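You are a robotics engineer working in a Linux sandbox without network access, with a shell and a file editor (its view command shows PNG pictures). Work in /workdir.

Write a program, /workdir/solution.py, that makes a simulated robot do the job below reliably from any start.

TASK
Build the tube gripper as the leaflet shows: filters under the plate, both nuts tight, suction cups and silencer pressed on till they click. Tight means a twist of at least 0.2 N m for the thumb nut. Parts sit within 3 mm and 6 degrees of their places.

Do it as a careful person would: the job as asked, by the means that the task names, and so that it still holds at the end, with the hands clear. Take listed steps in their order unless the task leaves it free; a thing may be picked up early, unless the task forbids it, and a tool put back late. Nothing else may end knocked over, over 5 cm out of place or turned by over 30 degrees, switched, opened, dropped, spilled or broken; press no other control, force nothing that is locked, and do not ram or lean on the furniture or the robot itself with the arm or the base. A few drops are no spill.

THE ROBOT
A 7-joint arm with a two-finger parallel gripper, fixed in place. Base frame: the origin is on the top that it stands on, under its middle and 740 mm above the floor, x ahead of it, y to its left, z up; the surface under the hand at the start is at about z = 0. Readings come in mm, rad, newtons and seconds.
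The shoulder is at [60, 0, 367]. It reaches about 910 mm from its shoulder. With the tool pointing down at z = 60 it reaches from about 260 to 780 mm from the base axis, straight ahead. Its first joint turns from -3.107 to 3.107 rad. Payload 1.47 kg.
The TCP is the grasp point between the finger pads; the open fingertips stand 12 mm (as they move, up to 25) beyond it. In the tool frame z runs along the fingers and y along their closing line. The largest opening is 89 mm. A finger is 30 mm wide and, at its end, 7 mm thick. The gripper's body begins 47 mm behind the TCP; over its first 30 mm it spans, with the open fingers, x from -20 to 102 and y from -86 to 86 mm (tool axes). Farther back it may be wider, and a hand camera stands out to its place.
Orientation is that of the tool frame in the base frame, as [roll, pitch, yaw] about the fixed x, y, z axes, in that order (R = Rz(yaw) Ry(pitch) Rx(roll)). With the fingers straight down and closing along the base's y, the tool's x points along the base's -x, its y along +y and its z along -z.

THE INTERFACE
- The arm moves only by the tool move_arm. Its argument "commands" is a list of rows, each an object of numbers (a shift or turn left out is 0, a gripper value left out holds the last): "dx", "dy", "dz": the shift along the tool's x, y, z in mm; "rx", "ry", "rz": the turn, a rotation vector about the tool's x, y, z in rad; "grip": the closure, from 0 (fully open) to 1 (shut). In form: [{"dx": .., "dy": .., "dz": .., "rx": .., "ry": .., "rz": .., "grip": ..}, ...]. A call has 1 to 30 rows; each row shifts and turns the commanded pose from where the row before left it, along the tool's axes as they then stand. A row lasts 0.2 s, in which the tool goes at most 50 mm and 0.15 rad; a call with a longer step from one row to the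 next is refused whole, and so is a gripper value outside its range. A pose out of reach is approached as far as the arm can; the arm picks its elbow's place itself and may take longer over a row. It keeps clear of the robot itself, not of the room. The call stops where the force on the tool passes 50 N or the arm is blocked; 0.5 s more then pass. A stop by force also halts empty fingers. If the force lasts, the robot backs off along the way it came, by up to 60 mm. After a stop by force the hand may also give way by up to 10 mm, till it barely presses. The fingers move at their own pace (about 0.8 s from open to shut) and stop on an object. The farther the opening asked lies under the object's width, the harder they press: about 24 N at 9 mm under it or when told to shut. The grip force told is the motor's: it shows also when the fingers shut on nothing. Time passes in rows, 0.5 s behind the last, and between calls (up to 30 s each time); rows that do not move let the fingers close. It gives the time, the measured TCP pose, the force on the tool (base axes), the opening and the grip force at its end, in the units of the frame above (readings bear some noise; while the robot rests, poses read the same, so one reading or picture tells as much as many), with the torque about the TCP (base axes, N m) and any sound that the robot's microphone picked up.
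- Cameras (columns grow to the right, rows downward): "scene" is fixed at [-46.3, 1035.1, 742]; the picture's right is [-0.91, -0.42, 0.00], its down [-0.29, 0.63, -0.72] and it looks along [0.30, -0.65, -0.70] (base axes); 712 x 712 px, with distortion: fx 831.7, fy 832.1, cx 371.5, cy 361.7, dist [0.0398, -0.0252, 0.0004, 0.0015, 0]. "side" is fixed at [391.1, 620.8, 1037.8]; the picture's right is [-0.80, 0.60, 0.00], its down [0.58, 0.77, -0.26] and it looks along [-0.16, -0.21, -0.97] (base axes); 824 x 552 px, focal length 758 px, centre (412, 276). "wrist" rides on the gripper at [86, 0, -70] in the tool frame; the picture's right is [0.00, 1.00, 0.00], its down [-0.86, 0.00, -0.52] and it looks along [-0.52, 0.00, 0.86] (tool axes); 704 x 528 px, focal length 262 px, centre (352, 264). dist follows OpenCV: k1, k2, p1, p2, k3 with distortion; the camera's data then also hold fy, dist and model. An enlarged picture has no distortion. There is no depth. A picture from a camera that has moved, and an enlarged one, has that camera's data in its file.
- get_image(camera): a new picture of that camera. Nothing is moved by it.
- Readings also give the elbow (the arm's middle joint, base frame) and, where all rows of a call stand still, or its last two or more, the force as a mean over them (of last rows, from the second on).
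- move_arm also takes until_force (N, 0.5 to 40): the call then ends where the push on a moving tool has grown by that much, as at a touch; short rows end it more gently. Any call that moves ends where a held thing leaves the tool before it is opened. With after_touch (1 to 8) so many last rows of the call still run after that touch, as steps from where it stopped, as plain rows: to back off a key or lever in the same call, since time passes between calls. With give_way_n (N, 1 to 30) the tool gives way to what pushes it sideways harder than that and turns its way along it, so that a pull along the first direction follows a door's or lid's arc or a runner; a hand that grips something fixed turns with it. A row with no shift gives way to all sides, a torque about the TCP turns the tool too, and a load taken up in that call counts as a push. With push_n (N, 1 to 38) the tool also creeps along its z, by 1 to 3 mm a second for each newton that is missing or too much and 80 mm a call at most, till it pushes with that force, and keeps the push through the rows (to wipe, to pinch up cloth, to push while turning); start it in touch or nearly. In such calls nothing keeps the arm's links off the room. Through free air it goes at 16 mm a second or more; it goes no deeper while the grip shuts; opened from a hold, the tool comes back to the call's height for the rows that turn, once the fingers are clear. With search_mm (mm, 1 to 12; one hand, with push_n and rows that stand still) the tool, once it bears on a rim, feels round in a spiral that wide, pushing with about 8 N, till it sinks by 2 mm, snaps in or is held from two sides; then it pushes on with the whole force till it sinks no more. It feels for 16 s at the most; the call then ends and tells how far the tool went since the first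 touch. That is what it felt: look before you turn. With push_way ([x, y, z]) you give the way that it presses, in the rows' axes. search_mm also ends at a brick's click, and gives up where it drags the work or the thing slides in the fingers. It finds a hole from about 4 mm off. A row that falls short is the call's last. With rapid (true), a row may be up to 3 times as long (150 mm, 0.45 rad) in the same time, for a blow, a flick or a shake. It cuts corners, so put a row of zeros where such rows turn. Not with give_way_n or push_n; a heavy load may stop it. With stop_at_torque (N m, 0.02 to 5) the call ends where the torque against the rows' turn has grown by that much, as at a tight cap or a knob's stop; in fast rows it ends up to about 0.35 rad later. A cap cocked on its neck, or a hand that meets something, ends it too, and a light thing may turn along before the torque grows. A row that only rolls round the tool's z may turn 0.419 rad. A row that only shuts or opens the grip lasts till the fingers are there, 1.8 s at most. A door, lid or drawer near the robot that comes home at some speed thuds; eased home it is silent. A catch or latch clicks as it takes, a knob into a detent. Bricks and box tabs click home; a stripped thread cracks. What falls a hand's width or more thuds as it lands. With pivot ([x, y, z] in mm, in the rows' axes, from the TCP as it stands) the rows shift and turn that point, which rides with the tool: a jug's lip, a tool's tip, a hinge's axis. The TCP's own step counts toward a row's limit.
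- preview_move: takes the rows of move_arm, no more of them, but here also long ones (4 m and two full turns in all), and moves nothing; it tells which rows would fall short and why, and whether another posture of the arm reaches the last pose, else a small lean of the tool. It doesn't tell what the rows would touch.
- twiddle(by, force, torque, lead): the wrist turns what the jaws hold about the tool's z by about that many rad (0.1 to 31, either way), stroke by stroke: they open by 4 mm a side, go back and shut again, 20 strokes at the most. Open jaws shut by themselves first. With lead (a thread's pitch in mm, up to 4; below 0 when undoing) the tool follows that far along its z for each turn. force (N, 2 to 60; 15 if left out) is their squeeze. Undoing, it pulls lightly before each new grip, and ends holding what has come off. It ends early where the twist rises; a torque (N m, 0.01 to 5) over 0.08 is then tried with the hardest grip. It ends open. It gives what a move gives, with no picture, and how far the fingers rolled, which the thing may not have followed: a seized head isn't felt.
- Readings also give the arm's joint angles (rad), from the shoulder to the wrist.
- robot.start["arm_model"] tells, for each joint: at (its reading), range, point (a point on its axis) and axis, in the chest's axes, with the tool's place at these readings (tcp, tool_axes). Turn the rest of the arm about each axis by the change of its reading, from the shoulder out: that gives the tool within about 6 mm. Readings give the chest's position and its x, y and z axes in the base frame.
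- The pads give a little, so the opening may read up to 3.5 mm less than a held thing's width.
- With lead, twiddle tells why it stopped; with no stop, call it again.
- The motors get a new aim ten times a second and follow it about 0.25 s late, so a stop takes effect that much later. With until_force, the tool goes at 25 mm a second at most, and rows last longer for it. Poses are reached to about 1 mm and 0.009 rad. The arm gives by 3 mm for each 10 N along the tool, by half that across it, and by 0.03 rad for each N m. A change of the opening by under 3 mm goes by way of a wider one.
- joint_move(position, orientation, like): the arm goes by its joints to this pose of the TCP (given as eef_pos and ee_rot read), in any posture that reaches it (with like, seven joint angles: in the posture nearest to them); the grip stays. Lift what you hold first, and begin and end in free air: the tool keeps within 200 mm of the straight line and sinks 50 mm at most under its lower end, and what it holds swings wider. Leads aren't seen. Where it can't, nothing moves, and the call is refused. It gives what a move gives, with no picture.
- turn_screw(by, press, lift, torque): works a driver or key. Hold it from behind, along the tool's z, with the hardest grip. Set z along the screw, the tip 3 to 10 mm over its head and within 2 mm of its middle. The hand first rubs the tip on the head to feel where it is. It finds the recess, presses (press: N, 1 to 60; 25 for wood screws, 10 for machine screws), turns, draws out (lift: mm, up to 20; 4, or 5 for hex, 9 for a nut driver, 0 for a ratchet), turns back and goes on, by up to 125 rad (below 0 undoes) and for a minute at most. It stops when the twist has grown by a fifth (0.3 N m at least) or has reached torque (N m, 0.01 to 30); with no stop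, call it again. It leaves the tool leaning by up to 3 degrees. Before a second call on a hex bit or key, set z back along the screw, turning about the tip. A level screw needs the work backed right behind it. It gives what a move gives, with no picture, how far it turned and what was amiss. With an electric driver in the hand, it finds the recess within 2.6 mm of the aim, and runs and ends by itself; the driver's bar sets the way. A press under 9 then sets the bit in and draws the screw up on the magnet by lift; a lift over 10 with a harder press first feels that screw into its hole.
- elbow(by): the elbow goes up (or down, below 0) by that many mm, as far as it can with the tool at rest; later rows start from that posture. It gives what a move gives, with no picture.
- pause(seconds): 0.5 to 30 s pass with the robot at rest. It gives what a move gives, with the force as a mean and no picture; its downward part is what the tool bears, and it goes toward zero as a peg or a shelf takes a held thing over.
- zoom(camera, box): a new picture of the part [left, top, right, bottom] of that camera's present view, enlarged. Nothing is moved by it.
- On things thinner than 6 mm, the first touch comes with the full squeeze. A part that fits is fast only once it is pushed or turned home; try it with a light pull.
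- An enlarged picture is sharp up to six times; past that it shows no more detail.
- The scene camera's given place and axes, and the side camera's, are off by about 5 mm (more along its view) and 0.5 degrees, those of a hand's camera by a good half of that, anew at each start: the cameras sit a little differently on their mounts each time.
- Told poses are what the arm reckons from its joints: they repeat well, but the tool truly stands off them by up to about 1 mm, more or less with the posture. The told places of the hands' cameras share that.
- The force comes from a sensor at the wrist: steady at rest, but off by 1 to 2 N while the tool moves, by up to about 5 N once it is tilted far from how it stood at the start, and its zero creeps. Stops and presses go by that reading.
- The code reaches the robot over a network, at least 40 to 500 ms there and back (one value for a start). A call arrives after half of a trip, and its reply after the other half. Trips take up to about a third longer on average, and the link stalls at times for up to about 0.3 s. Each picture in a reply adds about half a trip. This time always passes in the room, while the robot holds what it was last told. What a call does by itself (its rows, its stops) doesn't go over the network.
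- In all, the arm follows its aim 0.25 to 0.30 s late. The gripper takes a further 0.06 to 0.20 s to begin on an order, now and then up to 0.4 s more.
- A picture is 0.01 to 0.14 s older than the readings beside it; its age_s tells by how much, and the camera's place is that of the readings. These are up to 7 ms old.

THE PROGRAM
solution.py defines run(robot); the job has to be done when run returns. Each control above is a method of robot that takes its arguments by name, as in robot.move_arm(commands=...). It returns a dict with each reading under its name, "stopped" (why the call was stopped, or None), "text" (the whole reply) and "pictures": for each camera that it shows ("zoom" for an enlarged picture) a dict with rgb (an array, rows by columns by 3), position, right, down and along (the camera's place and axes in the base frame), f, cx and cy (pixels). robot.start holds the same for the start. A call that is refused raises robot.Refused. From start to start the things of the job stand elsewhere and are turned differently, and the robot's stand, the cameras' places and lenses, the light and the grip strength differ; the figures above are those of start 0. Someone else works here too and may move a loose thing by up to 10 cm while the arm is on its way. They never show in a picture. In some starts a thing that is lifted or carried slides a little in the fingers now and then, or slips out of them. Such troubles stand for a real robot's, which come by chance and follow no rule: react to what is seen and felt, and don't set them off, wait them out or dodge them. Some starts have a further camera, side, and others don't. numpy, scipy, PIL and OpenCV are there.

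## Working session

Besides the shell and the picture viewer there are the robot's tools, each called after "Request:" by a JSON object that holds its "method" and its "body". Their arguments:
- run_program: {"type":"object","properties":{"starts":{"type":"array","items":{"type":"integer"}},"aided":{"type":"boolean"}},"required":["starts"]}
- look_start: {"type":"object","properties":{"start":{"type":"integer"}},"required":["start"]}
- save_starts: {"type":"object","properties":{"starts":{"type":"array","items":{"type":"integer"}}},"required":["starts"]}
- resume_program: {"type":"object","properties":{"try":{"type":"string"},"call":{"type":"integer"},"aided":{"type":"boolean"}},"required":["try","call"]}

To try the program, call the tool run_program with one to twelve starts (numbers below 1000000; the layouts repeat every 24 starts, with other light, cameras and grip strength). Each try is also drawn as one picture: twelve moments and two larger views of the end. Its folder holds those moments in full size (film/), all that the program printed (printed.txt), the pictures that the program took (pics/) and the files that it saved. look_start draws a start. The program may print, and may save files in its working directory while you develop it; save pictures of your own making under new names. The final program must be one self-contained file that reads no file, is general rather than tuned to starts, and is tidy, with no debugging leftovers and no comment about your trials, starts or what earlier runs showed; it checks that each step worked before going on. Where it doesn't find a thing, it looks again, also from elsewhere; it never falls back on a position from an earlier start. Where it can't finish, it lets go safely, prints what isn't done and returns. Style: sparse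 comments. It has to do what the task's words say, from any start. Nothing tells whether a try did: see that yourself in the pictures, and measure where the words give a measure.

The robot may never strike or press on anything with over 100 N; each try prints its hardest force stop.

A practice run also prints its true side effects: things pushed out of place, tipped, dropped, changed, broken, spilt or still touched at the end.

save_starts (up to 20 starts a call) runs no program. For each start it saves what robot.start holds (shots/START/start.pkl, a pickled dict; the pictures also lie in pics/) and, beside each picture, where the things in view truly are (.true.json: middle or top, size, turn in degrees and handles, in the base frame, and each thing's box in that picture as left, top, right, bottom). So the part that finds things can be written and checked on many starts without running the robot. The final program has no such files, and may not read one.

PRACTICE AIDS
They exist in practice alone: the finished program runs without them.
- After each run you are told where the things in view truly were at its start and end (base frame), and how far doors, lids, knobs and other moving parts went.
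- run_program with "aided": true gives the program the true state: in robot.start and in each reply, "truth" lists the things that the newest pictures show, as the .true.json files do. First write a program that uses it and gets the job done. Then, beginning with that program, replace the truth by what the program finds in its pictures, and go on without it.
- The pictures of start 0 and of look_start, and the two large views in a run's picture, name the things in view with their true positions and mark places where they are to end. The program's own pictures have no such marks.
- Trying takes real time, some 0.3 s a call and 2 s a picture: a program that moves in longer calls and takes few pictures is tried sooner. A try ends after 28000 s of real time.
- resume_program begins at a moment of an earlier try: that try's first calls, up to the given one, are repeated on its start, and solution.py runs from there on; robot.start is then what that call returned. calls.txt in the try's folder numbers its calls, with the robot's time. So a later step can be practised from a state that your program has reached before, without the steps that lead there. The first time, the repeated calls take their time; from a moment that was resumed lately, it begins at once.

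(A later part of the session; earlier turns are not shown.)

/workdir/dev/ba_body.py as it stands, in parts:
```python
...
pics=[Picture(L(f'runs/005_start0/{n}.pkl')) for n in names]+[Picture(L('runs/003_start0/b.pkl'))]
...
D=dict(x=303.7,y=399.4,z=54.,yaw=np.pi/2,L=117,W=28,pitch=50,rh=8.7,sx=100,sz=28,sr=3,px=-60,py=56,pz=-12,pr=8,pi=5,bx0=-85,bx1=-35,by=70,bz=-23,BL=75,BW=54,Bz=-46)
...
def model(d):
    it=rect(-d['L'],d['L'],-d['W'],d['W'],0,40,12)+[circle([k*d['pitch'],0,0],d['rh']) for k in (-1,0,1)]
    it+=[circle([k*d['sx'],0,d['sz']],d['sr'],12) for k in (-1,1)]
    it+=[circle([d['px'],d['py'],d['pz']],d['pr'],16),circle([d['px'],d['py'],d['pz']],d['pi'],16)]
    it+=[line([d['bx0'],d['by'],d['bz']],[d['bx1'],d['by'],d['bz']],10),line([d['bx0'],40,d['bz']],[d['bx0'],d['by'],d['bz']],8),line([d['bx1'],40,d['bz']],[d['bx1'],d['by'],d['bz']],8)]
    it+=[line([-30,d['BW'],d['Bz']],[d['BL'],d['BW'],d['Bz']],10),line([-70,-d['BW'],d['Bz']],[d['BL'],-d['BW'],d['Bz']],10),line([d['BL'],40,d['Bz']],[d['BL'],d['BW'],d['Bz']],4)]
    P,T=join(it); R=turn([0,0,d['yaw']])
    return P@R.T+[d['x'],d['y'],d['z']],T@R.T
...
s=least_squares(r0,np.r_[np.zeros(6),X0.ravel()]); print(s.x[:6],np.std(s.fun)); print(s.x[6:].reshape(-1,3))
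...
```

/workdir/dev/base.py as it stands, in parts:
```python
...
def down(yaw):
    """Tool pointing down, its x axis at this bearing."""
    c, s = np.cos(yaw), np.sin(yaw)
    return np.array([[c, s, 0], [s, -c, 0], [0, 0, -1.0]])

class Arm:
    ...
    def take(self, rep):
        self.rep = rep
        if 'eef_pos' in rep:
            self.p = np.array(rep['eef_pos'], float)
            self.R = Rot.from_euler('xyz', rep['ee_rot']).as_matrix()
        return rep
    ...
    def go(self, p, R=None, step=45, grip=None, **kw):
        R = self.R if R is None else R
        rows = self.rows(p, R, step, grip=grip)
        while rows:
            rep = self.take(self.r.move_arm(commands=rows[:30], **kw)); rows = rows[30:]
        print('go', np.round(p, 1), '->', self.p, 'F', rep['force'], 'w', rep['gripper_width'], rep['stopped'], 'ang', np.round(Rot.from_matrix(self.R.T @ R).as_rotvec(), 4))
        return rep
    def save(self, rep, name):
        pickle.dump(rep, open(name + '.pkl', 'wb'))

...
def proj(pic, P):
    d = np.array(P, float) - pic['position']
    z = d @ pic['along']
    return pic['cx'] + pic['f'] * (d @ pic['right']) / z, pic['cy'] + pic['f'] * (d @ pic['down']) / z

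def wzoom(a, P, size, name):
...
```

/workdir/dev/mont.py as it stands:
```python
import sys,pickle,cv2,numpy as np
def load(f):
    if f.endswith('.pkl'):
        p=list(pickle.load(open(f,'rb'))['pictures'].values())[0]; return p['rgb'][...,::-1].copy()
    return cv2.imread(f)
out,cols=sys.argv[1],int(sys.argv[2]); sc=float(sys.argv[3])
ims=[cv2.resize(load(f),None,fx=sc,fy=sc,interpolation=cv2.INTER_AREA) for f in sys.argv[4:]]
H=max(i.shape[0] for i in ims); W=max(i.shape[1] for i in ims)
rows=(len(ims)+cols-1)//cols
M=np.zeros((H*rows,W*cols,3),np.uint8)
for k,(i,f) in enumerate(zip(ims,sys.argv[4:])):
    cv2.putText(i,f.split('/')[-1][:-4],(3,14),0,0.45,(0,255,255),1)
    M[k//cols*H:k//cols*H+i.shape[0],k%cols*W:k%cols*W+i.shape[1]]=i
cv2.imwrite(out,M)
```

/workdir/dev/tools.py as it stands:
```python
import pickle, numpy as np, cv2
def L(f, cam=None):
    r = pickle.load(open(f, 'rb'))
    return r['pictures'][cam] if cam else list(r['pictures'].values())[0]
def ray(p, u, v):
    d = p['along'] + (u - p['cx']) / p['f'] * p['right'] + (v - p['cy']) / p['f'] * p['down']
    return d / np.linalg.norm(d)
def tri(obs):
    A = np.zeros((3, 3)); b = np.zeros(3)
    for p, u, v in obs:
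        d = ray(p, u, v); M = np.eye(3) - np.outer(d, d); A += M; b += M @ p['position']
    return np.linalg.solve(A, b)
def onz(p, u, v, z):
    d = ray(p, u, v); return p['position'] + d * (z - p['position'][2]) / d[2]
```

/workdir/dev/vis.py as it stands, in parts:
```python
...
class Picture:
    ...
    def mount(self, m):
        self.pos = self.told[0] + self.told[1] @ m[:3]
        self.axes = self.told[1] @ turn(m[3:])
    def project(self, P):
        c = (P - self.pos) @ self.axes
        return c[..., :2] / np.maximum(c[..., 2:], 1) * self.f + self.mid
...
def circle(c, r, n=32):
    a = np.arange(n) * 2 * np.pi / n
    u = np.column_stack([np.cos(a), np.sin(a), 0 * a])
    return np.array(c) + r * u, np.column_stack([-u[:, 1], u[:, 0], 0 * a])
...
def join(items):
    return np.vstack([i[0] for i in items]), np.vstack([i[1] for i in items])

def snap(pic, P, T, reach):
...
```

```bash
cd /workdir; cat >> dev/ba_body.py <<'E'
D.update(x=304.3,y=399.4,z=56.5,px=-60,py=56,pz=-12,bz=-23,BL=75,BW=54,Bz=-48,sz=29)
x=np.r_[s.x[:6],[D[k] for k in K]]
for reach in (6,4,3,2,2,1.5):
    d=dict(zip(K,x[6:])); P,T=model(d)
    for p in pics: p.mount(x[:6])
    S=[snap(p,P,T,reach*(1.7 if 'z' in n else 1)) for p,n in zip(pics,names+['b'])]
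    def res(x):
        d=dict(zip(K,x[6:])); P,T=model(d)
        out=[]
        for p,(q,n,ok) in zip(pics,S):
            p.mount(x[:6]); out.append(((p.project(P)-q)*n).sum(1)[ok])
        return np.concatenate(out+[x[:3]/3,x[3:6]/.005,[(d['pitch']-50)*30,(d['Bz']+d['z']-8)*5]])
    r=least_squares(res,x,loss='cauchy',f_scale=0.7,x_scale='jac'); x=r.x
    print(np.median(abs(r.fun)),x[:6]*[1,1,1,1e3,1e3,1e3])
print({k:round(float(v),2) for k,v in zip(K,x[6:])})
np.save('tmp/m0.npy',x[:6])
d=dict(zip(K,x[6:])); P,T=model(d); ims=[]
for p in [pics[i] for i in (0,1,4,5)]:
    im=p.rgb[...,::-1].copy()
    for u in p.project(P): cv2.circle(im,tuple(np.round(u*16).astype(int)),16,(0,0,255),-1,cv2.LINE_AA,4)
    ims.append(im)
cv2.imwrite('tmp/m.png',np.vstack([np.hstack(ims[:2]),np.hstack(ims[2:])]))
E
python3 dev/ba_body.py | tail -7
```

```text
0.3974285745079243 [ 1.448  8.029 -7.015  0.456  0.213  6.882]
0.36156795925521334 [  1.194  11.917 -13.645   0.101   1.62    5.376]
0.3550578226243506 [  1.13   12.51  -14.652   0.073   1.891   5.235]
0.3542960100574286 [  1.034  13.234 -15.892  -0.027   2.402   4.674]
0.34972598584083747 [  1.055  13.193 -15.761   0.121   2.296   4.781]
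0.3530492822579341 [  1.097  12.553 -14.692   0.118   2.144   4.751]
{'x': 304.4, 'y': 399.6, 'z': 75.15, 'yaw': 1.57, 'L': 117.16, 'W': 28.09, 'pitch': 50.01, 'rh': 8.72, 'sx': 100.3, 'sz': 29.48, 'sr': 3.97, 'px': -60.13, 'py': 56.17, 'pz': -9.77, 'pr': 7.5, 'pi': 5.7, 'bx0': -85.07, 'bx1': -35.32, 'by': 70.26, 'bz': -23.25, 'BL': 75.06, 'BW': 54.89, 'Bz': -46.58}
```

View /workdir/tmp/m.png

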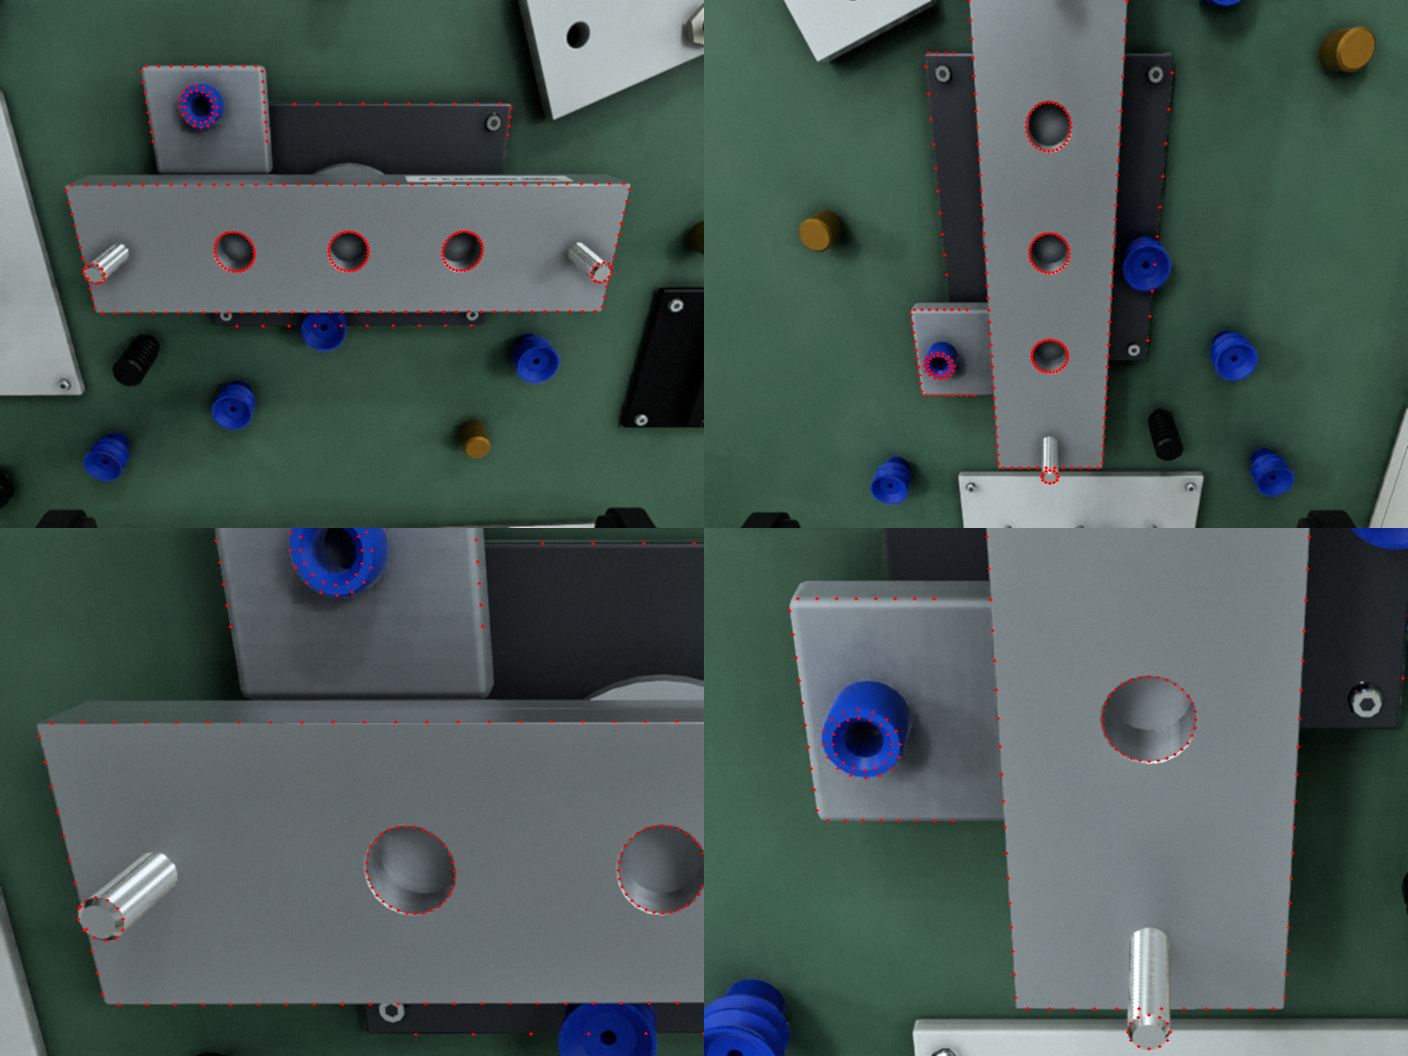

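```bash
cd /workdir; cat >> dev/base.py <<'E'

def tell(tag, r):
    skip = ('stopped', 'text', 'truth', 'pictures', 'joint angles', 'elbow', 'chest position', 'chest axes', "joints allow a turn about the tool's z of", 'arm_model')
    print(tag, '|', '; '.join(f'{k}={v}' for k, v in r.items() if k not in skip), '| STOP' if r['stopped'] else '', r['stopped'] or '')
def mv(a, tag, rows, **kw):
    r = a.take(a.r.move_arm(commands=rows, **kw)); tell(tag, r); return r
def G(w): return float(np.clip(1 - w / 88.8, 0, 1))
def fine(a, p, R=None, **kw):
    R = a.R if R is None else R
    rows = a.rows(p, R, **kw) + [{}]
    a.take(a.r.move_arm(commands=rows))
    for i in range(3):
        e = np.array(p) - a.p; ea = Rot.from_matrix(a.R.T @ R).as_rotvec()
        if np.linalg.norm(e) < .25 and np.linalg.norm(ea) < .003: break
        a.take(a.r.move_arm(commands=a.rows(p, R) + [{}]))
    print('fine', np.round(p, 1), i, np.round(a.p - p, 2), np.round(Rot.from_matrix(a.R.T @ R).as_rotvec(), 4))
def szoom(a, P, size, name, cam='scene'):
    S = a.r.start['pictures'].get(cam) or a.r.get_image(camera=cam)['pictures'][cam]
    a.r.start['pictures'][cam] = S
    u, v = proj(S, P); h = max(60, size / 2 * S['f'] / np.linalg.norm(S['position'] - P))
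    r = a.r.zoom(camera=cam, box=[int(u-h), int(v-h), int(u+h), int(v+h)]); r['tool'] = (a.p, a.R); a.save(r, name)
E
cat dev/base.py > solution.py; cat >> solution.py <<'E'

def run(robot):
    a = Arm(robot)
    R = down(np.pi / 2)
    r = a.go([100, 420, 150], R)
    for i in range(3): mv(a, 'still', [{}])
    for d in (0.3, 0.3, 0.3, -0.3, -0.3, 1, -1): mv(a, f'dx{d}', [dict(dx=d)])
    for d in (0.003, 0.003, -0.003, -0.003): mv(a, f'rx{d}', [dict(rx=d)])
    for w in (88.8, 70, 56, 40, 28, 16, 2):
        fine(a, [100, 420, 32], R, grip=G(w))
        mv(a, f'touch {w}', [dict(dz=1.5)] * 20, until_force=3)
        mv(a, 'rest', [{}, {}])
    # filter
    a.go([100, 420, 100], grip=G(30))
    R = down(np.pi)
    a.go([191, 399, 100], down(2.6))
    fine(a, [191, 399, 35], down(2.6))
    mv(a, 'shut', [dict(grip=1)])
    a.go([191, 399, 120])
    wzoom(a, a.p + [0, 0, -20], 50, 'held')
    fine(a, [304.4, 399.5, 54 + 35 + 6], down(2.6))
    wzoom(a, a.p + [0, 0, -25], 60, 'over')
    mv(a, 'ins', [dict(dz=2)] * 14, until_force=5)
    mv(a, 'rest', [{}, {}])
    szoom(a, a.p, 120, 'ins')
    mv(a, 'open', [dict(grip=G(26))])
    a.go([304.4, 399.5, 130])
    wzoom(a, np.array([304.4, 399.5, 54]), 60, 'after')
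    print(a.rep['truth'][:3])
E
```

```text
(no output)
```

Request:
{"method": "run_program", "body": {"starts": [0], "aided": true}}

```text
start 0: the program ran to its end; ended at 88 s after 77 calls; force stops 0; side effects: none; picture: runs/009_start0/film.png
truly, at the start (base frame, mm): bronze filter middle [434.0, 477.0, 11.0], turned 5.0 degrees; bronze filter middle [191.0, 399.0, 11.0], turned 109.0 degrees; bronze filter middle [312.0, 585.0, 11.0], turned 30.0 degrees; cup plate middle [185.0, 590.0, 14.0], turned -67.0 degrees; thumb nut middle [473.0, 164.0, 8.0], turned -17.0 degrees; thumb nut middle [450.0, 98.0, 8.0], turned 109.0 degrees; suction cup middle [406.0, 333.0, 13.0], turned -175.0 degrees; suction cup middle [352.0, 387.0, 21.0], turned -61.0 degrees; suction cup middle [443.0, 251.0, 13.0], turned -7.0 degrees; suction cup middle [342.0, 186.0, 19.0], turned 83.0 degrees; suction cup middle [375.0, 503.0, 13.0], turned 122.0 degrees; suction cup middle [205.0, 245.0, 13.0], turned -19.0 degrees; silencer middle [371.0, 286.0, 21.0], turned 35.0 degrees; leaflet middle [615.0, 374.0, 133.0], turned -87.0 degrees
truly, at the end (base frame, mm): bronze filter middle [434.0, 477.0, 11.0], turned 5.0 degrees; bronze filter middle [304.0, 400.0, 51.0], turned 114.0 degrees; bronze filter middle [312.0, 585.0, 11.0], turned 30.0 degrees; cup plate middle [185.0, 590.0, 14.0], turned -67.0 degrees; thumb nut middle [473.0, 164.0, 8.0], turned -17.0 degrees; thumb nut middle [450.0, 98.0, 8.0], turned 109.0 degrees; suction cup middle [406.0, 333.0, 13.0], turned -175.0 degrees; suction cup middle [352.0, 387.0, 21.0], turned -61.0 degrees; suction cup middle [443.0, 251.0, 13.0], turned -7.0 degrees; suction cup middle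 [342.0, 186.0, 19.0], turned 83.0 degrees; suction cup middle [375.0, 503.0, 13.0], turned 122.0 degrees; suction cup middle [205.0, 245.0, 13.0], turned -19.0 degrees; silencer middle [371.0, 286.0, 21.0], turned 35.0 degrees; leaflet middle [615.0, 374.0, 133.0], turned -87.0 degrees
l changed by as much as was asked; the commanded pose now lies on the row's line, as far along as the tool got | STOP stopped in row 8: the force on the tool changed by as much as was asked; the commanded pose now lies on the row's line, as far along as the tool got
rest | time_s=67.8; eef_pos=[100.7, 420.3, 24.1]; ee_rot=[-3.135, -0.005, 1.576]; force=[-0.1, 0.1, 0.5]; mean force=[-0.05, 0.08, 0.49]; ft_torque=[0.0, -0.01, 0.0]; gripper_width=1.9; grasp_force=0.0  
go [100 420 100] -> [ 99.5 418.9  99.8] F [0.1, -0.2, 0.0] w 30.0 None ang [ 0.005  0.002 -0.002]
go [191 399 100] -> [190.2 399.8  98.8] F [0.0, -0.3, 0.0] w 30.0 None ang [ 0.0004 -0.007   0.004 ]
fine [191 399  35] 2 [ 0.6  0.3 -0.6] [-0.0036  0.002   0.001 ]
shut | time_s=76.5; eef_pos=[191.6, 399.3, 34.4]; ee_rot=[-3.138, 0.002, 2.601]; force=[0.2, -0.1, 0.0]; mean force=[0.11, -0.08, 0.18]; ft_torque=[0.02, 0.02, 0.0]; gripper_width=15.9; grasp_force=23.7  
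go [191 399 120] -> [190.5 398.8 120.2] F [0.1, -0.1, -0.2] w 15.9 None ang [0. 0. 0.]
fine [304.4 399.5  95. ] 2 [-0.4  0.3 -0.6] [-0.0004  0.005   0.002 ]
ins | time_s=85.1; eef_pos=[304.4, 399.6, 78.6]; ee_rot=[3.142, 0.005, 2.602]; force=[0.2, -0.3, 0.8]; ft_torque=[0.0, 0.03, 0.01]; gripper_width=15.9; grasp_force=23.8; stopped in row 10=the force on the tool changed by as much as was asked; the commanded pose now lies on the row's line, as far along as the tool got | STOP stopped in row 10: the force on the tool changed by as much as was asked; the commanded pose now lies on the row's line, as far along as the tool got
rest | time_s=86.1; eef_pos=[304.4, 399.6, 78.6]; ee_rot=[3.142, 0.005, 2.602]; force=[0.2, -0.1, 0.5]; mean force=[0.22, -0.1, 0.59]; ft_torque=[0.0, 0.02, 0.01]; gripper_width=15.9; grasp_force=23.6  
open | time_s=87.3; eef_pos=[304.3, 399.6, 78.5]; ee_rot=[3.142, 0.005, 2.602]; force=[0.2, 0.0, 0.4]; mean force=[0.18, -0.02, 0.35]; ft_torque=[0.0, 0.02, 0.01]; gripper_width=25.7; grasp_force=0.1  
go [304.4 399.5 130. ] -> [304.5 399.1 129.3] F [0.2, -0.3, 0.1] w 25.7 None ang [-0.0012 -0.003  -0.002 ]
[{'name': 'bronze filter', 'centre': [434.0, 477.0, 11.0], 'size': [16.0, 16.0, 22.0], 'yaw': 5.0, 'tilt': 0, 'foot_top_z': [0.0, 22.0]}, {'name': 'bronze filter', 'centre': [304.0, 400.0, 51.0], 'size': [16.0, 16.0, 22.0], 'yaw': 114.0, 'tilt': 0, 'foot_top_z': [40.0, 62.0]}, {'name': 'bronze filter', 'centre': [312.0, 585.0, 11.0], 'size': [16.0, 16.0, 22.0], 'yaw': 30.0, 'tilt': 0, 'foot_top_z': [0.0, 22.0]}]
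```

```bash
cd /workdir/runs/009_start0; cut -c1-190 printed.txt | sed 's/ee_rot=/r=/; s/eef_pos=/p=/; s/ft_torque=[^;]*;//; s/time_s/t/; s/gripper_width/w/; s/grasp_force/gf/' | head -42;  python3 ../../dev/mont.py ../../tmp/m.png 4 0.7 held.pkl over.pkl ins.pkl after.pkl
```

```text
go [100 420 150] -> [100.  419.6 149.6] F [-0.1, 0.1, 0.5] w 88.8 None ang [-0.0036  0.006   0.0022]
still | t=3.8; p=[99.9, 419.2, 149.4]; r=[-3.138, 0.005, 1.574]; force=[0.1, -0.1, 0.0]; mean force=[0.13, -0.12, 0.03];  w=88.8; grasp
still | t=4.7; p=[99.9, 419.2, 149.4]; r=[-3.138, 0.005, 1.574]; force=[0.1, -0.2, 0.0]; mean force=[0.09, -0.17, 0.08];  w=88.8; gras
still | t=5.5; p=[99.9, 419.2, 149.4]; r=[-3.138, 0.005, 1.574]; force=[0.2, 0.0, 0.1]; mean force=[0.1, -0.18, 0.08];  w=88.8; grasp_
dx0.3 | t=6.3; p=[99.5, 420.1, 149.4]; r=[-3.138, 0.005, 1.576]; force=[-0.1, -0.2, 0.0];  w=88.8; gf=0.0  
dx0.3 | t=7.1; p=[99.5, 420.1, 149.4]; r=[-3.138, 0.005, 1.574]; force=[-0.1, 0.0, 0.1];  w=88.8; gf=0.0  
dx0.3 | t=7.9; p=[99.5, 420.1, 149.4]; r=[-3.138, 0.005, 1.574]; force=[0.1, 0.0, -0.1];  w=88.8; gf=0.0  
dx-0.3 | t=8.7; p=[99.5, 420.1, 149.4]; r=[-3.138, 0.005, 1.574]; force=[-0.1, 0.0, 0.0];  w=88.8; gf=0.0  
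dx-0.3 | t=9.5; p=[99.5, 420.1, 149.4]; r=[-3.138, 0.005, 1.574]; force=[0.0, -0.1, -0.1];  w=88.8; gf=0.1  
dx1 | t=10.3; p=[100.3, 421.4, 149.2]; r=[-3.138, 0.005, 1.576]; force=[-0.1, -0.3, 0.0];  w=88.8; gf=0.0  
dx-1 | t=11.1; p=[99.5, 420.1, 149.3]; r=[-3.138, 0.005, 1.574]; force=[0.1, -0.1, 0.0];  w=88.8; gf=0.1  
rx0.003 | t=11.9; p=[99.6, 420.1, 149.3]; r=[-3.138, 0.005, 1.574]; force=[0.0, -0.1, 0.0];  w=88.8; gf=0.0  
rx0.003 | t=12.8; p=[99.6, 420.1, 149.3]; r=[-3.138, 0.005, 1.574]; force=[0.3, 0.0, -0.1];  w=88.8; gf=0.2  
rx-0.003 | t=13.6; p=[99.6, 420.1, 149.3]; r=[-3.138, 0.005, 1.574]; force=[-0.1, -0.2, 0.1];  w=88.8; gf=0.1  
rx-0.003 | t=14.4; p=[99.6, 420.1, 149.3]; r=[-3.138, 0.005, 1.574]; force=[0.0, -0.1, -0.1];  w=88.8; gf=0.0  
fine [100 420  32] 2 [-0.3 -0.8 -0.5] [ 0.0016 -0.      0.0052]
touch 88.8 | t=22.6; p=[99.8, 419.5, 11.9]; r=[3.141, 0.0, 1.576]; force=[0.0, -0.2, 0.3];  w=88.8; gf=0.1; stopped in row 16
rest | t=23.6; p=[99.9, 419.4, 11.9]; r=[3.14, 0.0, 1.574]; force=[0.0, -0.1, 0.1]; mean force=[0.0, -0.06, 0.25];  w=88.8; grasp_forc
fine [100 420  32] 2 [ 0.5  0.5 -0.3] [-0.0006  0.      0.0032]
touch 70 | t=30.7; p=[100.7, 420.0, 18.0]; r=[-3.141, -0.002, 1.569]; force=[0.3, -0.2, 0.9];  w=69.9; gf=0.2; stopped in r
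rest | t=31.7; p=[100.7, 420.0, 18.1]; r=[-3.141, -0.002, 1.569]; force=[0.5, -0.2, 1.0]; mean force=[0.47, -0.17, 0.94];  w=69.9; gra
fine [100 420  32] 2 [ 0.3 -0.6  0.2] [0.0036 0.005  0.0072]
touch 56 | t=38.1; p=[100.3, 419.5, 21.4]; r=[3.138, 0.005, 1.578]; force=[0.1, -0.1, 0.3];  w=55.9; gf=0.0; stopped in row 9=
rest | t=39.1; p=[100.3, 419.4, 21.4]; r=[3.138, 0.005, 1.578]; force=[0.2, 0.0, 0.3]; mean force=[0.18, -0.09, 0.28];  w=55.9; grasp_
fine [100 420  32] 2 [ 0.4 -1.3  0.3] [-0.0036  0.005   0.0052]
touch 40 | t=45.3; p=[100.5, 419.5, 23.5]; r=[-3.14, 0.005, 1.576]; force=[-0.2, -0.2, 0.4];  w=40.0; gf=0.1; stopped in row 
rest | t=46.4; p=[100.5, 419.6, 23.5]; r=[-3.138, 0.005, 1.576]; force=[0.0, 0.0, 0.2]; mean force=[0.05, -0.09, 0.2];  w=40.0; gras
fine [100 420  32] 2 [ 0.1  0.5 -0.3] [-0.0056  0.005  -0.0038]
touch 28 | t=52.5; p=[99.6, 419.4, 24.4]; r=[-3.136, 0.005, 1.567]; force=[-0.1, -0.5, 0.7];  w=28.1; gf=0.0; stopped in r
rest | t=53.5; p=[99.6, 419.5, 24.4]; r=[-3.136, 0.005, 1.567]; force=[0.0, -0.3, 0.5]; mean force=[0.11, -0.4, 0.45];  w=28.1; gra
fine [100 420  32] 2 [ 0.   0.  -0.1] [ 0.0036  0.002  -0.0028]
touch 16 | t=59.5; p=[99.7, 420.5, 24.6]; r=[3.138, 0.002, 1.569]; force=[0.1, 0.1, 0.2];  w=15.9; gf=0.2; stopped in row 7=
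rest | t=60.5; p=[99.8, 420.4, 24.6]; r=[3.138, 0.002, 1.567]; force=[0.0, 0.1, -0.1]; mean force=[0.06, 0.05, 0.06];  w=15.9; grasp_f
fine [100 420  32] 2 [ 0.3 -0.1 -0.3] [-0.0086 -0.005   0.0052]
touch 2 | t=66.8; p=[100.7, 420.3, 24.1]; r=[-3.135, -0.005, 1.576]; force=[-0.2, -0.1, 0.7];  w=1.9; gf=0.0; stopped in 
rest | t=67.8; p=[100.7, 420.3, 24.1]; r=[-3.135, -0.005, 1.576]; force=[-0.1, 0.1, 0.5]; mean force=[-0.05, 0.08, 0.49];  w=1.9; gras
go [100 420 100] -> [ 99.5 418.9  99.8] F [0.1, -0.2, 0.0] w 30.0 None ang [ 0.005  0.002 -0.002]
go [191 399 100] -> [190.2 399.8  98.8] F [0.0, -0.3, 0.0] w 30.0 None ang [ 0.0004 -0.007   0.004 ]
fine [191 399  35] 2 [ 0.6  0.3 -0.6] [-0.0036  0.002   0.001 ]
shut | t=76.5; p=[191.6, 399.3, 34.4]; r=[-3.138, 0.002, 2.601]; force=[0.2, -0.1, 0.0]; mean force=[0.11, -0.08, 0.18];  w=15.9; gras
go [191 399 120] -> [190.5 398.8 120.2] F [0.1, -0.1, -0.2] w 15.9 None ang [0. 0. 0.]
fine [304.4 399.5  95. ] 2 [-0.4  0.3 -0.6] [-0.0004  0.005   0.002 ]
```

View /workdir/tmp/m.png

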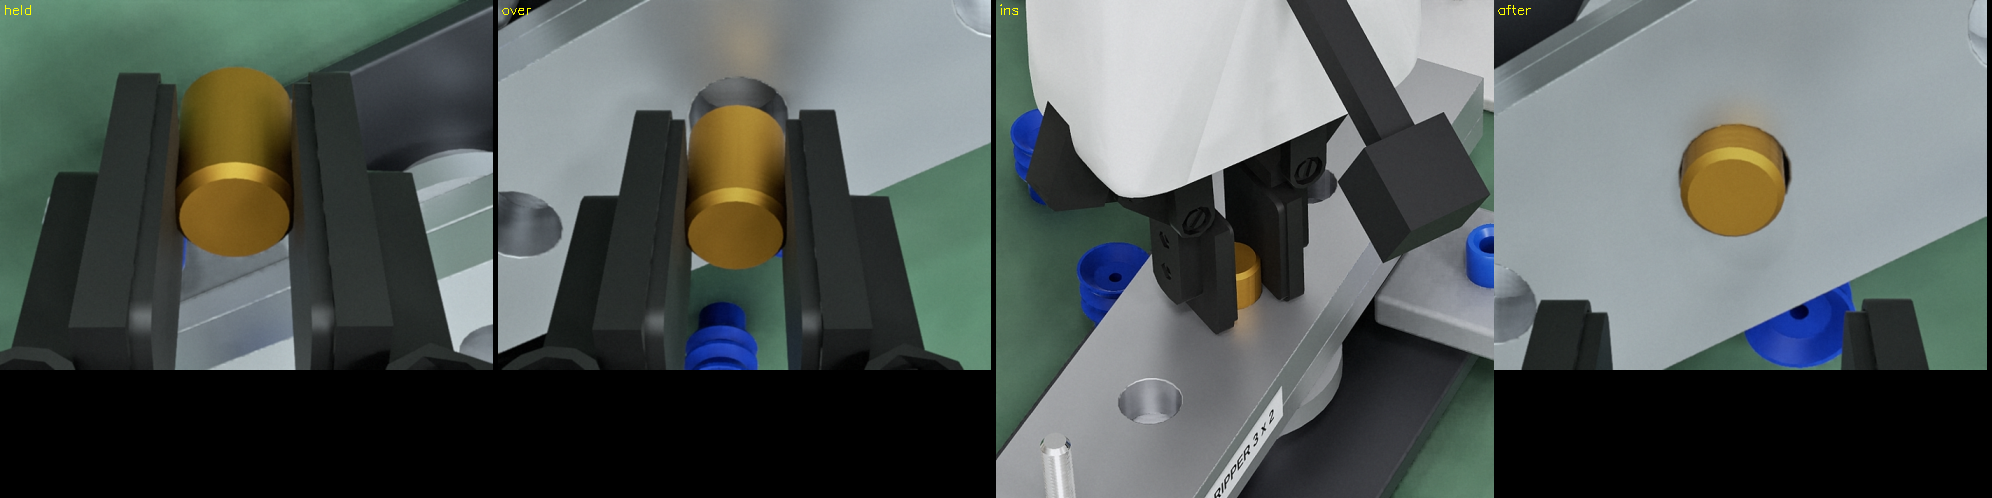

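```bash
cd /workdir; cat >> dev/base.py <<'E'

def tell(tag, r):
    skip = ('stopped', 'text', 'truth', 'pictures', 'joint angles', 'elbow', 'chest position', 'chest axes', "joints allow a turn about the tool's z of", 'arm_model', 'time_s', 'eef_pos', 'ee_rot', 'force', 'ft_torque', 'gripper_width', 'grasp_force', 'mean force')
    print(tag, f"t={r['time_s']} p={r['eef_pos']} F={r['force']} T={r['ft_torque']} w={r['gripper_width']} gf={r['grasp_force']}", '; '.join(f'{k}={str(v)[:150]}' for k, v in r.items() if k not in skip))
def tip(w): return 24.6 - 57 + np.sqrt(57**2 - ((w - 17) / 2)**2)
def fine(a, p, R=None, **kw):
    R = a.R if R is None else R
    a.take(a.r.move_arm(commands=a.rows(p, R, **kw) + [{}]))
    if np.linalg.norm(p - a.p) > .6: a.take(a.r.move_arm(commands=a.rows(p, R) + [{}]))
def tr(a, name):
    r = a.r.get_image(camera='scene')
    print('   truth', [(t['centre'], t['tilt'], t['yaw']) for t in r['truth'] if t['name'] == name])
E
cat dev/base.py > solution.py; cat >> solution.py <<'E'

def run(robot):
    a = Arm(robot)
    B = np.array([304.4, 399.5, 54])
    for P, h in (([434, 477], 50), ([312, 585], -50)):
        R = down(2.6) if h > 0 else down(1.0)
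        a.go([*P, 130], R, grip=G(30))
        fine(a, [*P, 37])
        mv(a, 'shut', [dict(grip=1)])
        a.go([*P, 130])
        a.go(B + [0, h, 76], down(np.pi))
        fine(a, B + [0, h, 42], down(np.pi))
        mv(a, 'ins', [dict(dz=2)] * 14, until_force=5)
        mv(a, 'open', [dict(grip=G(26))])
        a.go(B + [0, h, 76])
    # plate
    R = down(np.radians(113))
    a.go([185, 590, 130], R, grip=G(76))
    fine(a, [185, 590, tip(56) + 2], R)
    mv(a, 'shut', [dict(grip=1)])
    a.go([185, 590, 150]); mv(a, 'rest', [{}, {}])
    tr(a, 'cup plate')
    a.save(robot.get_image(camera='wrist'), 'plateheld')
    R = down(np.pi / 2)
    a.go(B + [0, 0, 96], R)
    fine(a, B + [0, 0, 30 + 4 + tip(56) + 2], R)
    a.save(robot.get_image(camera='wrist'), 'plateover')
    szoom(a, B, 300, 'plateover_s')
    mv(a, 'ins', [dict(dz=2)] * 22, until_force=10)
    mv(a, 'rest', [{}, {}])
    tr(a, 'cup plate')
    mv(a, 'open', [dict(grip=G(70))])
    a.go(B + [0, 0, 120], R)
    tr(a, 'cup plate')
    szoom(a, B, 300, 'plateon_s')
E
```

```text
(no output)
```

Request:
{"method": "resume_program", "body": {"try": "runs/009_start0", "call": 76, "aided": true}}

```text
start 0: the program ran to its end; ended at 146 s after 42 calls; force stops 0; side effects: none; picture: runs/010_start0/film.png
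truly, at the start (base frame, mm): bronze filter middle [434.0, 477.0, 11.0], turned 5.0 degrees; bronze filter middle [191.0, 399.0, 11.0], turned 109.0 degrees; bronze filter middle [312.0, 585.0, 11.0], turned 30.0 degrees; cup plate middle [185.0, 590.0, 14.0], turned -67.0 degrees; thumb nut middle [473.0, 164.0, 8.0], turned -17.0 degrees; thumb nut middle [450.0, 98.0, 8.0], turned 109.0 degrees; suction cup middle [406.0, 333.0, 13.0], turned -175.0 degrees; suction cup middle [352.0, 387.0, 21.0], turned -61.0 degrees; suction cup middle [443.0, 251.0, 13.0], turned -7.0 degrees; suction cup middle [342.0, 186.0, 19.0], turned 83.0 degrees; suction cup middle [375.0, 503.0, 13.0], turned 122.0 degrees; suction cup middle [205.0, 245.0, 13.0], turned -19.0 degrees; silencer middle [371.0, 286.0, 21.0], turned 35.0 degrees; leaflet middle [615.0, 374.0, 133.0], turned -87.0 degrees
truly, at the end (base frame, mm): bronze filter middle [382.0, 475.0, 11.0], turned 1.0 degrees; bronze filter middle [304.0, 400.0, 51.0], turned 114.0 degrees; bronze filter middle [306.0, 350.0, 51.0], turned 152.0 degrees; cup plate middle [305.0, 400.0, 68.0], turned -90.0 degrees; thumb nut middle [473.0, 164.0, 8.0], turned -17.0 degrees; thumb nut middle [450.0, 98.0, 8.0], turned 109.0 degrees; suction cup middle [406.0, 333.0, 13.0], turned -175.0 degrees; suction cup middle [352.0, 387.0, 21.0], turned -61.0 degrees; suction cup middle [443.0, 251.0, 13.0], turned -7.0 degrees; suction cup middle [342.0, 186.0, 19.0], turned 83.0 degrees; suction cup middle [375.0, 503.0, 13.0], turned 122.0 degrees; suction cup middle [205.0, 245.0, 13.0], turned -19.0 degrees; silencer middle [371.0, 286.0, 21.0], turned 35.0 degrees; leaflet middle [615.0, 374.0, 133.0], turned -87.0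 degrees
-0.003]
go [304.4 449.5 130. ] -> [304.4 449.3 130.5] F [0.1, -0.3, -0.2] w 0.0 None ang [-0.0006  0.002  -0.0006]
ins t=101.0 p=[305.2, 449.7, 77.7] F=[0.2, -0.3, 0.5] T=[0.02, -0.01, 0.01] w=0.0 gf=19.1 stopped in row 11=the force on the tool changed by as much as was asked; the commanded pose now lies on the row's line, as far along as the tool got
open t=102.3 p=[305.2, 449.7, 78.2] F=[0.2, -1.0, 2.2] T=[-0.01, 0.03, 0.02] w=25.7 gf=0.1 
go [304.4 449.5 130. ] -> [303.5 449.1 129.3] F [0.2, -0.2, -0.2] w 25.9 None ang [0. 0. 0.]
go [312 585 130] -> [312.1 585.5 130.1] F [0.3, 0.0, -0.1] w 30.0 None ang [ 0.0016  0.     -0.002 ]
shut t=109.7 p=[312.3, 585.3, 38.0] F=[0.0, 0.0, 0.1] T=[-0.01, -0.01, -0.01] w=15.9 gf=24.0 
go [312 585 130] -> [312.  584.3 129.2] F [0.2, 0.0, -0.1] w 15.9 None ang [0.    0.002 0.   ]
go [304.4 349.5 130. ] -> [303.6 350.2 130.1] F [-0.1, 0.1, -0.3] w 15.9 None ang [ 0.0056  0.     -0.0066]
ins t=119.8 p=[303.9, 349.8, 78.8] F=[-1.2, -0.3, 0.9] T=[0.04, 0.06, 0.0] w=15.9 gf=23.5 stopped in row 11=the force on the tool changed by as much as was asked; the commanded pose now lies on the row's line, as far along as the tool got
open t=120.8 p=[304.4, 349.8, 78.8] F=[0.2, -0.1, 0.2] T=[0.01, 0.02, 0.0] w=25.7 gf=0.0 
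go [304.4 349.5 130. ] -> [305.  349.  129.6] F [0.0, -0.1, 0.2] w 25.7 None ang [0. 0. 0.]
go [185 590 130] -> [185.3 589.7 131.1] F [0.1, -0.2, 0.1] w 76.4 None ang [ 0.0036 -0.002   0.0048]
shut t=130.1 p=[185.1, 590.5, 23.9] F=[0.0, 0.4, 0.0] T=[-0.1, -0.12, 0.05] w=55.9 gf=23.6 
go [185 590 150] -> [185.  589.3 149.8] F [0.2, 0.2, -2.2] w 55.9 None ang [0. 0. 0.]
rest t=132.5 p=[185.0, 589.3, 149.4] F=[0.1, 0.1, -2.8] T=[-0.02, 0.0, 0.0] w=55.9 gf=23.9 
   truth [([185.0, 589.0, 140.0], 0, -67.0)]
go [304.4 399.5 150. ] -> [303.6 398.5 150.8] F [0.1, -0.2, -2.7] w 55.9 None ang [ 0.0056  0.004  -0.0028]
ins t=141.6 p=[304.1, 399.7, 78.1] F=[-0.2, 0.1, -2.2] T=[0.01, -0.03, 0.01] w=55.9 gf=24.1 stopped in row 20=the force on the tool changed by as much as was asked; the commanded pose now lies on the row's line, as far along as the tool got
rest t=142.6 p=[304.3, 399.8, 78.2] F=[0.0, 0.0, -2.6] T=[0.01, -0.01, 0.0] w=55.9 gf=23.7 
   truth [([305.0, 400.0, 68.0], 0, -90.0)]
open t=144.0 p=[304.3, 399.9, 78.3] F=[-0.1, 0.0, 0.4] T=[-0.01, -0.02, 0.01] w=69.9 gf=0.1 
go [304.4 399.5 174. ] -> [303.8 398.6 173.6] F [-0.3, 0.3, 0.2] w 69.7 None ang [0.0036 0.002  0.0002]
   truth [([305.0, 400.0, 68.0], 0, -90.0)]
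```

```bash
cd /workdir; cat dev/base.py > solution.py; cat >> solution.py <<'E'

def run(robot):
    a = Arm(robot)
    B = np.array([304.4, 399.5, 54])
    P = [473, 164]
    a.go([*P, 150], down(1.5), grip=G(44))
    tr(a, 'thumb nut')
    fine(a, [*P, tip(28) + 4])
    mv(a, 'shut', [dict(grip=1)])
    a.go([*P, 150])
    wzoom(a, a.p + [0, 0, -20], 50, 'held')
    S = B + [0, -100, 0]
    R = down(np.pi / 2)
    a.go(S + [0, 0, 96], R)
    fine(a, S + [0, 0, 30 + 4 + tip(28) + 4], R)
    szoom(a, a.p - [0, 0, 25], 80, 'over')
    mv(a, 'ins', [dict(dz=1)] * 22, until_force=4)
    tr(a, 'thumb nut')
    szoom(a, a.p - [0, 0, 25], 80, 'on')
    for i in range(2):
        r = a.take(robot.twiddle(by=12.6, lead=1.25, torque=0.35)); tell('tw', r); print(r['text'])
        tr(a, 'thumb nut')
    szoom(a, a.p - [0, 0, 25], 80, 'tw')
E
```

```text
(no output)
```

Request:
{"method": "resume_program", "body": {"try": "runs/010_start0", "call": 118, "aided": true}}

```text
start 0: the program ran to its end; ended at 251 s after 20 calls; force stops 0; side effects: none; picture: runs/011_start0/film.png
truly, at the start (base frame, mm): bronze filter middle [434.0, 477.0, 11.0], turned 5.0 degrees; bronze filter middle [191.0, 399.0, 11.0], turned 109.0 degrees; bronze filter middle [312.0, 585.0, 11.0], turned 30.0 degrees; cup plate middle [185.0, 590.0, 14.0], turned -67.0 degrees; thumb nut middle [473.0, 164.0, 8.0], turned -17.0 degrees; thumb nut middle [450.0, 98.0, 8.0], turned 109.0 degrees; suction cup middle [406.0, 333.0, 13.0], turned -175.0 degrees; suction cup middle [352.0, 387.0, 21.0], turned -61.0 degrees; suction cup middle [443.0, 251.0, 13.0], turned -7.0 degrees; suction cup middle [342.0, 186.0, 19.0], turned 83.0 degrees; suction cup middle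 [375.0, 503.0, 13.0], turned 122.0 degrees; suction cup middle [205.0, 245.0, 13.0], turned -19.0 degrees; silencer middle [371.0, 286.0, 21.0], turned 35.0 degrees; leaflet middle [615.0, 374.0, 133.0], turned -87.0 degrees
truly, at the end (base frame, mm): bronze filter middle [382.0, 475.0, 11.0], turned 1.0 degrees; bronze filter middle [306.0, 350.0, 51.0], turned 152.0 degrees; cup plate middle [305.0, 400.0, 68.0], turned -90.0 degrees; thumb nut middle [305.0, 300.0, 78.0], turned -19.0 degrees; thumb nut middle [450.0, 98.0, 8.0], turned 109.0 degrees; suction cup middle [406.0, 333.0, 13.0], turned -175.0 degrees; suction cup middle [352.0, 387.0, 21.0], turned -61.0 degrees; suction cup middle [443.0, 251.0, 13.0], turned -7.0 degrees; suction cup middle [342.0, 186.0, 19.0], turned 83.0 degrees; suction cup middle [375.0, 503.0, 13.0], turned 122.0 degrees; suction cup middle [205.0, 245.0, 13.0], turned -19.0 degrees; silencer middle [371.0, 286.0, 21.0], turned 35.0 degrees; leaflet middle [615.0, 374.0, 133.0], turned -87.0 degrees
go [473 164 150] -> [473.9 164.8 150.3] F [-0.4, 0.0, 0.1] w 44.0 None ang [ 0.0036 -0.005   0.005 ]
   truth [([473.0, 164.0, 8.0], 0, -17.0), ([450.0, 98.0, 8.0], 0, 109.0)]
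shut t=151.3 p=[472.6, 163.9, 28.5] F=[-0.2, -0.1, 0.2] T=[0.01, -0.04, 0.0] w=27.3 gf=23.8 
go [473 164 150] -> [472.9 164.4 150.2] F [-0.3, 0.0, 0.1] w 27.3 None ang [ 0.    -0.001 -0.001]
go [304.4 299.5 150. ] -> [304.5 299.3 149.8] F [-0.3, -0.1, 0.2] w 27.3 None ang [ 0.0016  0.002  -0.0038]
ins t=160.3 p=[304.6, 300.2, 104.3] F=[0.1, -0.2, 0.5] T=[0.04, -0.04, 0.01] w=27.3 gf=23.6 stopped in row 14=the force on the tool changed by as much as was asked; the commanded pose now lies on the row's line, as far along as the tool got
   truth [([305.0, 300.0, 83.0], 0, -13.0), ([450.0, 98.0, 8.0], 0, 109.0)]
tw t=201.6 p=[305.3, 300.5, 102.5] F=[-0.1, -0.4, 0.0] T=[0.06, -0.02, 0.0] w=41.3 gf=0.1 fingers rolled=12.601; strokes=5
time_s: 201.6
eef_pos: [305.3, 300.5, 102.5]
ee_rot: [-3.14, -0.002, -1.604]
force: [-0.1, -0.4, 0.0]
mean force: [-0.13, -0.34, 0.17]
ft_torque: [0.06, -0.02, 0.0]
gripper_width: 41.3
grasp_force: 0.1
joint angles: [1.363, 0.251, -0.433, 2.543, 0.278, 0.384, 2.288]
elbow: [105.9, 111.9, 639.0]
chest position: [0.1, -0.0, 367.0]
chest axes: [[1.0, 0.0, 0.0], [0.0, 1.0, 0.0], [0.0, 0.0, 1.0]]
fingers rolled: 12.601
strokes: 5
   truth [([305.0, 300.0, 80.0], 0, -16.0), ([450.0, 98.0, 8.0], 0, 109.0)]
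tw t=250.8 p=[305.3, 299.7, 101.8] F=[0.1, -0.1, 0.3] T=[0.01, 0.0, 0.01] w=41.3 gf=0.0 fingers rolled=12.601; strokes=5
time_s: 250.8
eef_pos: [305.3, 299.7, 101.8]
ee_rot: [3.133, -0.004, -1.651]
force: [0.1, -0.1, 0.3]
mean force: [0.01, 0.07, 0.34]
ft_torque: [0.01, 0.0, 0.01]
gripper_width: 41.3
grasp_force: 0.0
joint angles: [1.396, 0.26, -0.466, 2.536, 0.319, 0.398, 2.299]
elbow: [104.0, 115.1, 637.9]
chest position: [0.1, -0.0, 367.0]
chest axes: [[1.0, 0.0, 0.0], [0.0, 1.0, 0.0], [0.0, 0.0, 1.0]]
fingers rolled: 12.601
strokes: 5
   truth [([305.0, 300.0, 78.0], 0, -19.0), ([450.0, 98.0, 8.0], 0, 109.0)]
```

```bash
cd /workdir; cat dev/base.py > solution.py; cat >> solution.py <<'E'

def run(robot):
    a = Arm(robot)
    B = np.array([304.4, 399.5, 54])
    S = B + [0, -100, 0]
    fine(a, S + [0, 0, 70.5 - 54 + 4 + tip(28)], down(-1.6))
    r = a.take(robot.twiddle(by=31, lead=1.25, torque=0.35)); tell('tw', r); print(r['text'])
    tr(a, 'thumb nut')
    szoom(a, a.p - [0, 0, 25], 80, 'tw')
    mv(a, 'shut', [dict(grip=1)])
    for i in range(3):
        mv(a, 'turn', [dict(rz=0.03)] * 5, stop_at_torque=0.3)
        print(a.rep['ee_rot'])
        tr(a, 'thumb nut')
    mv(a, 'open', [dict(grip=G(40))])
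    a.go(S + [0, 0, 100])
    # cup
    P = [205, 245]
    a.go([260, 300, 150], down(0.0))
    a.go([*P, 150], down(1.0), grip=G(36))
    tr(a, 'suction cup')
    fine(a, [*P, tip(22) + 9])
    mv(a, 'shut', [dict(grip=1)])
    a.go([*P, 150])
    wzoom(a, a.p + [0, 0, -20], 50, 'held')
    N = B + [-17, 0, 28]
    R = down(0)
    a.go(N + [0, 0, 70], R)
    fine(a, N + [0, 0, 4 + 9 + tip(22)], R)
    szoom(a, a.p - [0, 0, 25], 80, 'over')
    wzoom(a, a.p + [0, 0, -25], 50, 'overw')
    for f in (3, 5, 8, 10, 10):
        mv(a, f'ins{f}', [dict(dz=1)] * 12, until_force=f)
        tr(a, 'suction cup')
    szoom(a, a.p - [0, 0, 25], 80, 'on')
    mv(a, 'open', [dict(grip=G(30))])
    a.go(N + [0, 0, 70], R)
    tr(a, 'suction cup')
    wzoom(a, N, 50, 'done')
E
```

```text
(no output)
```

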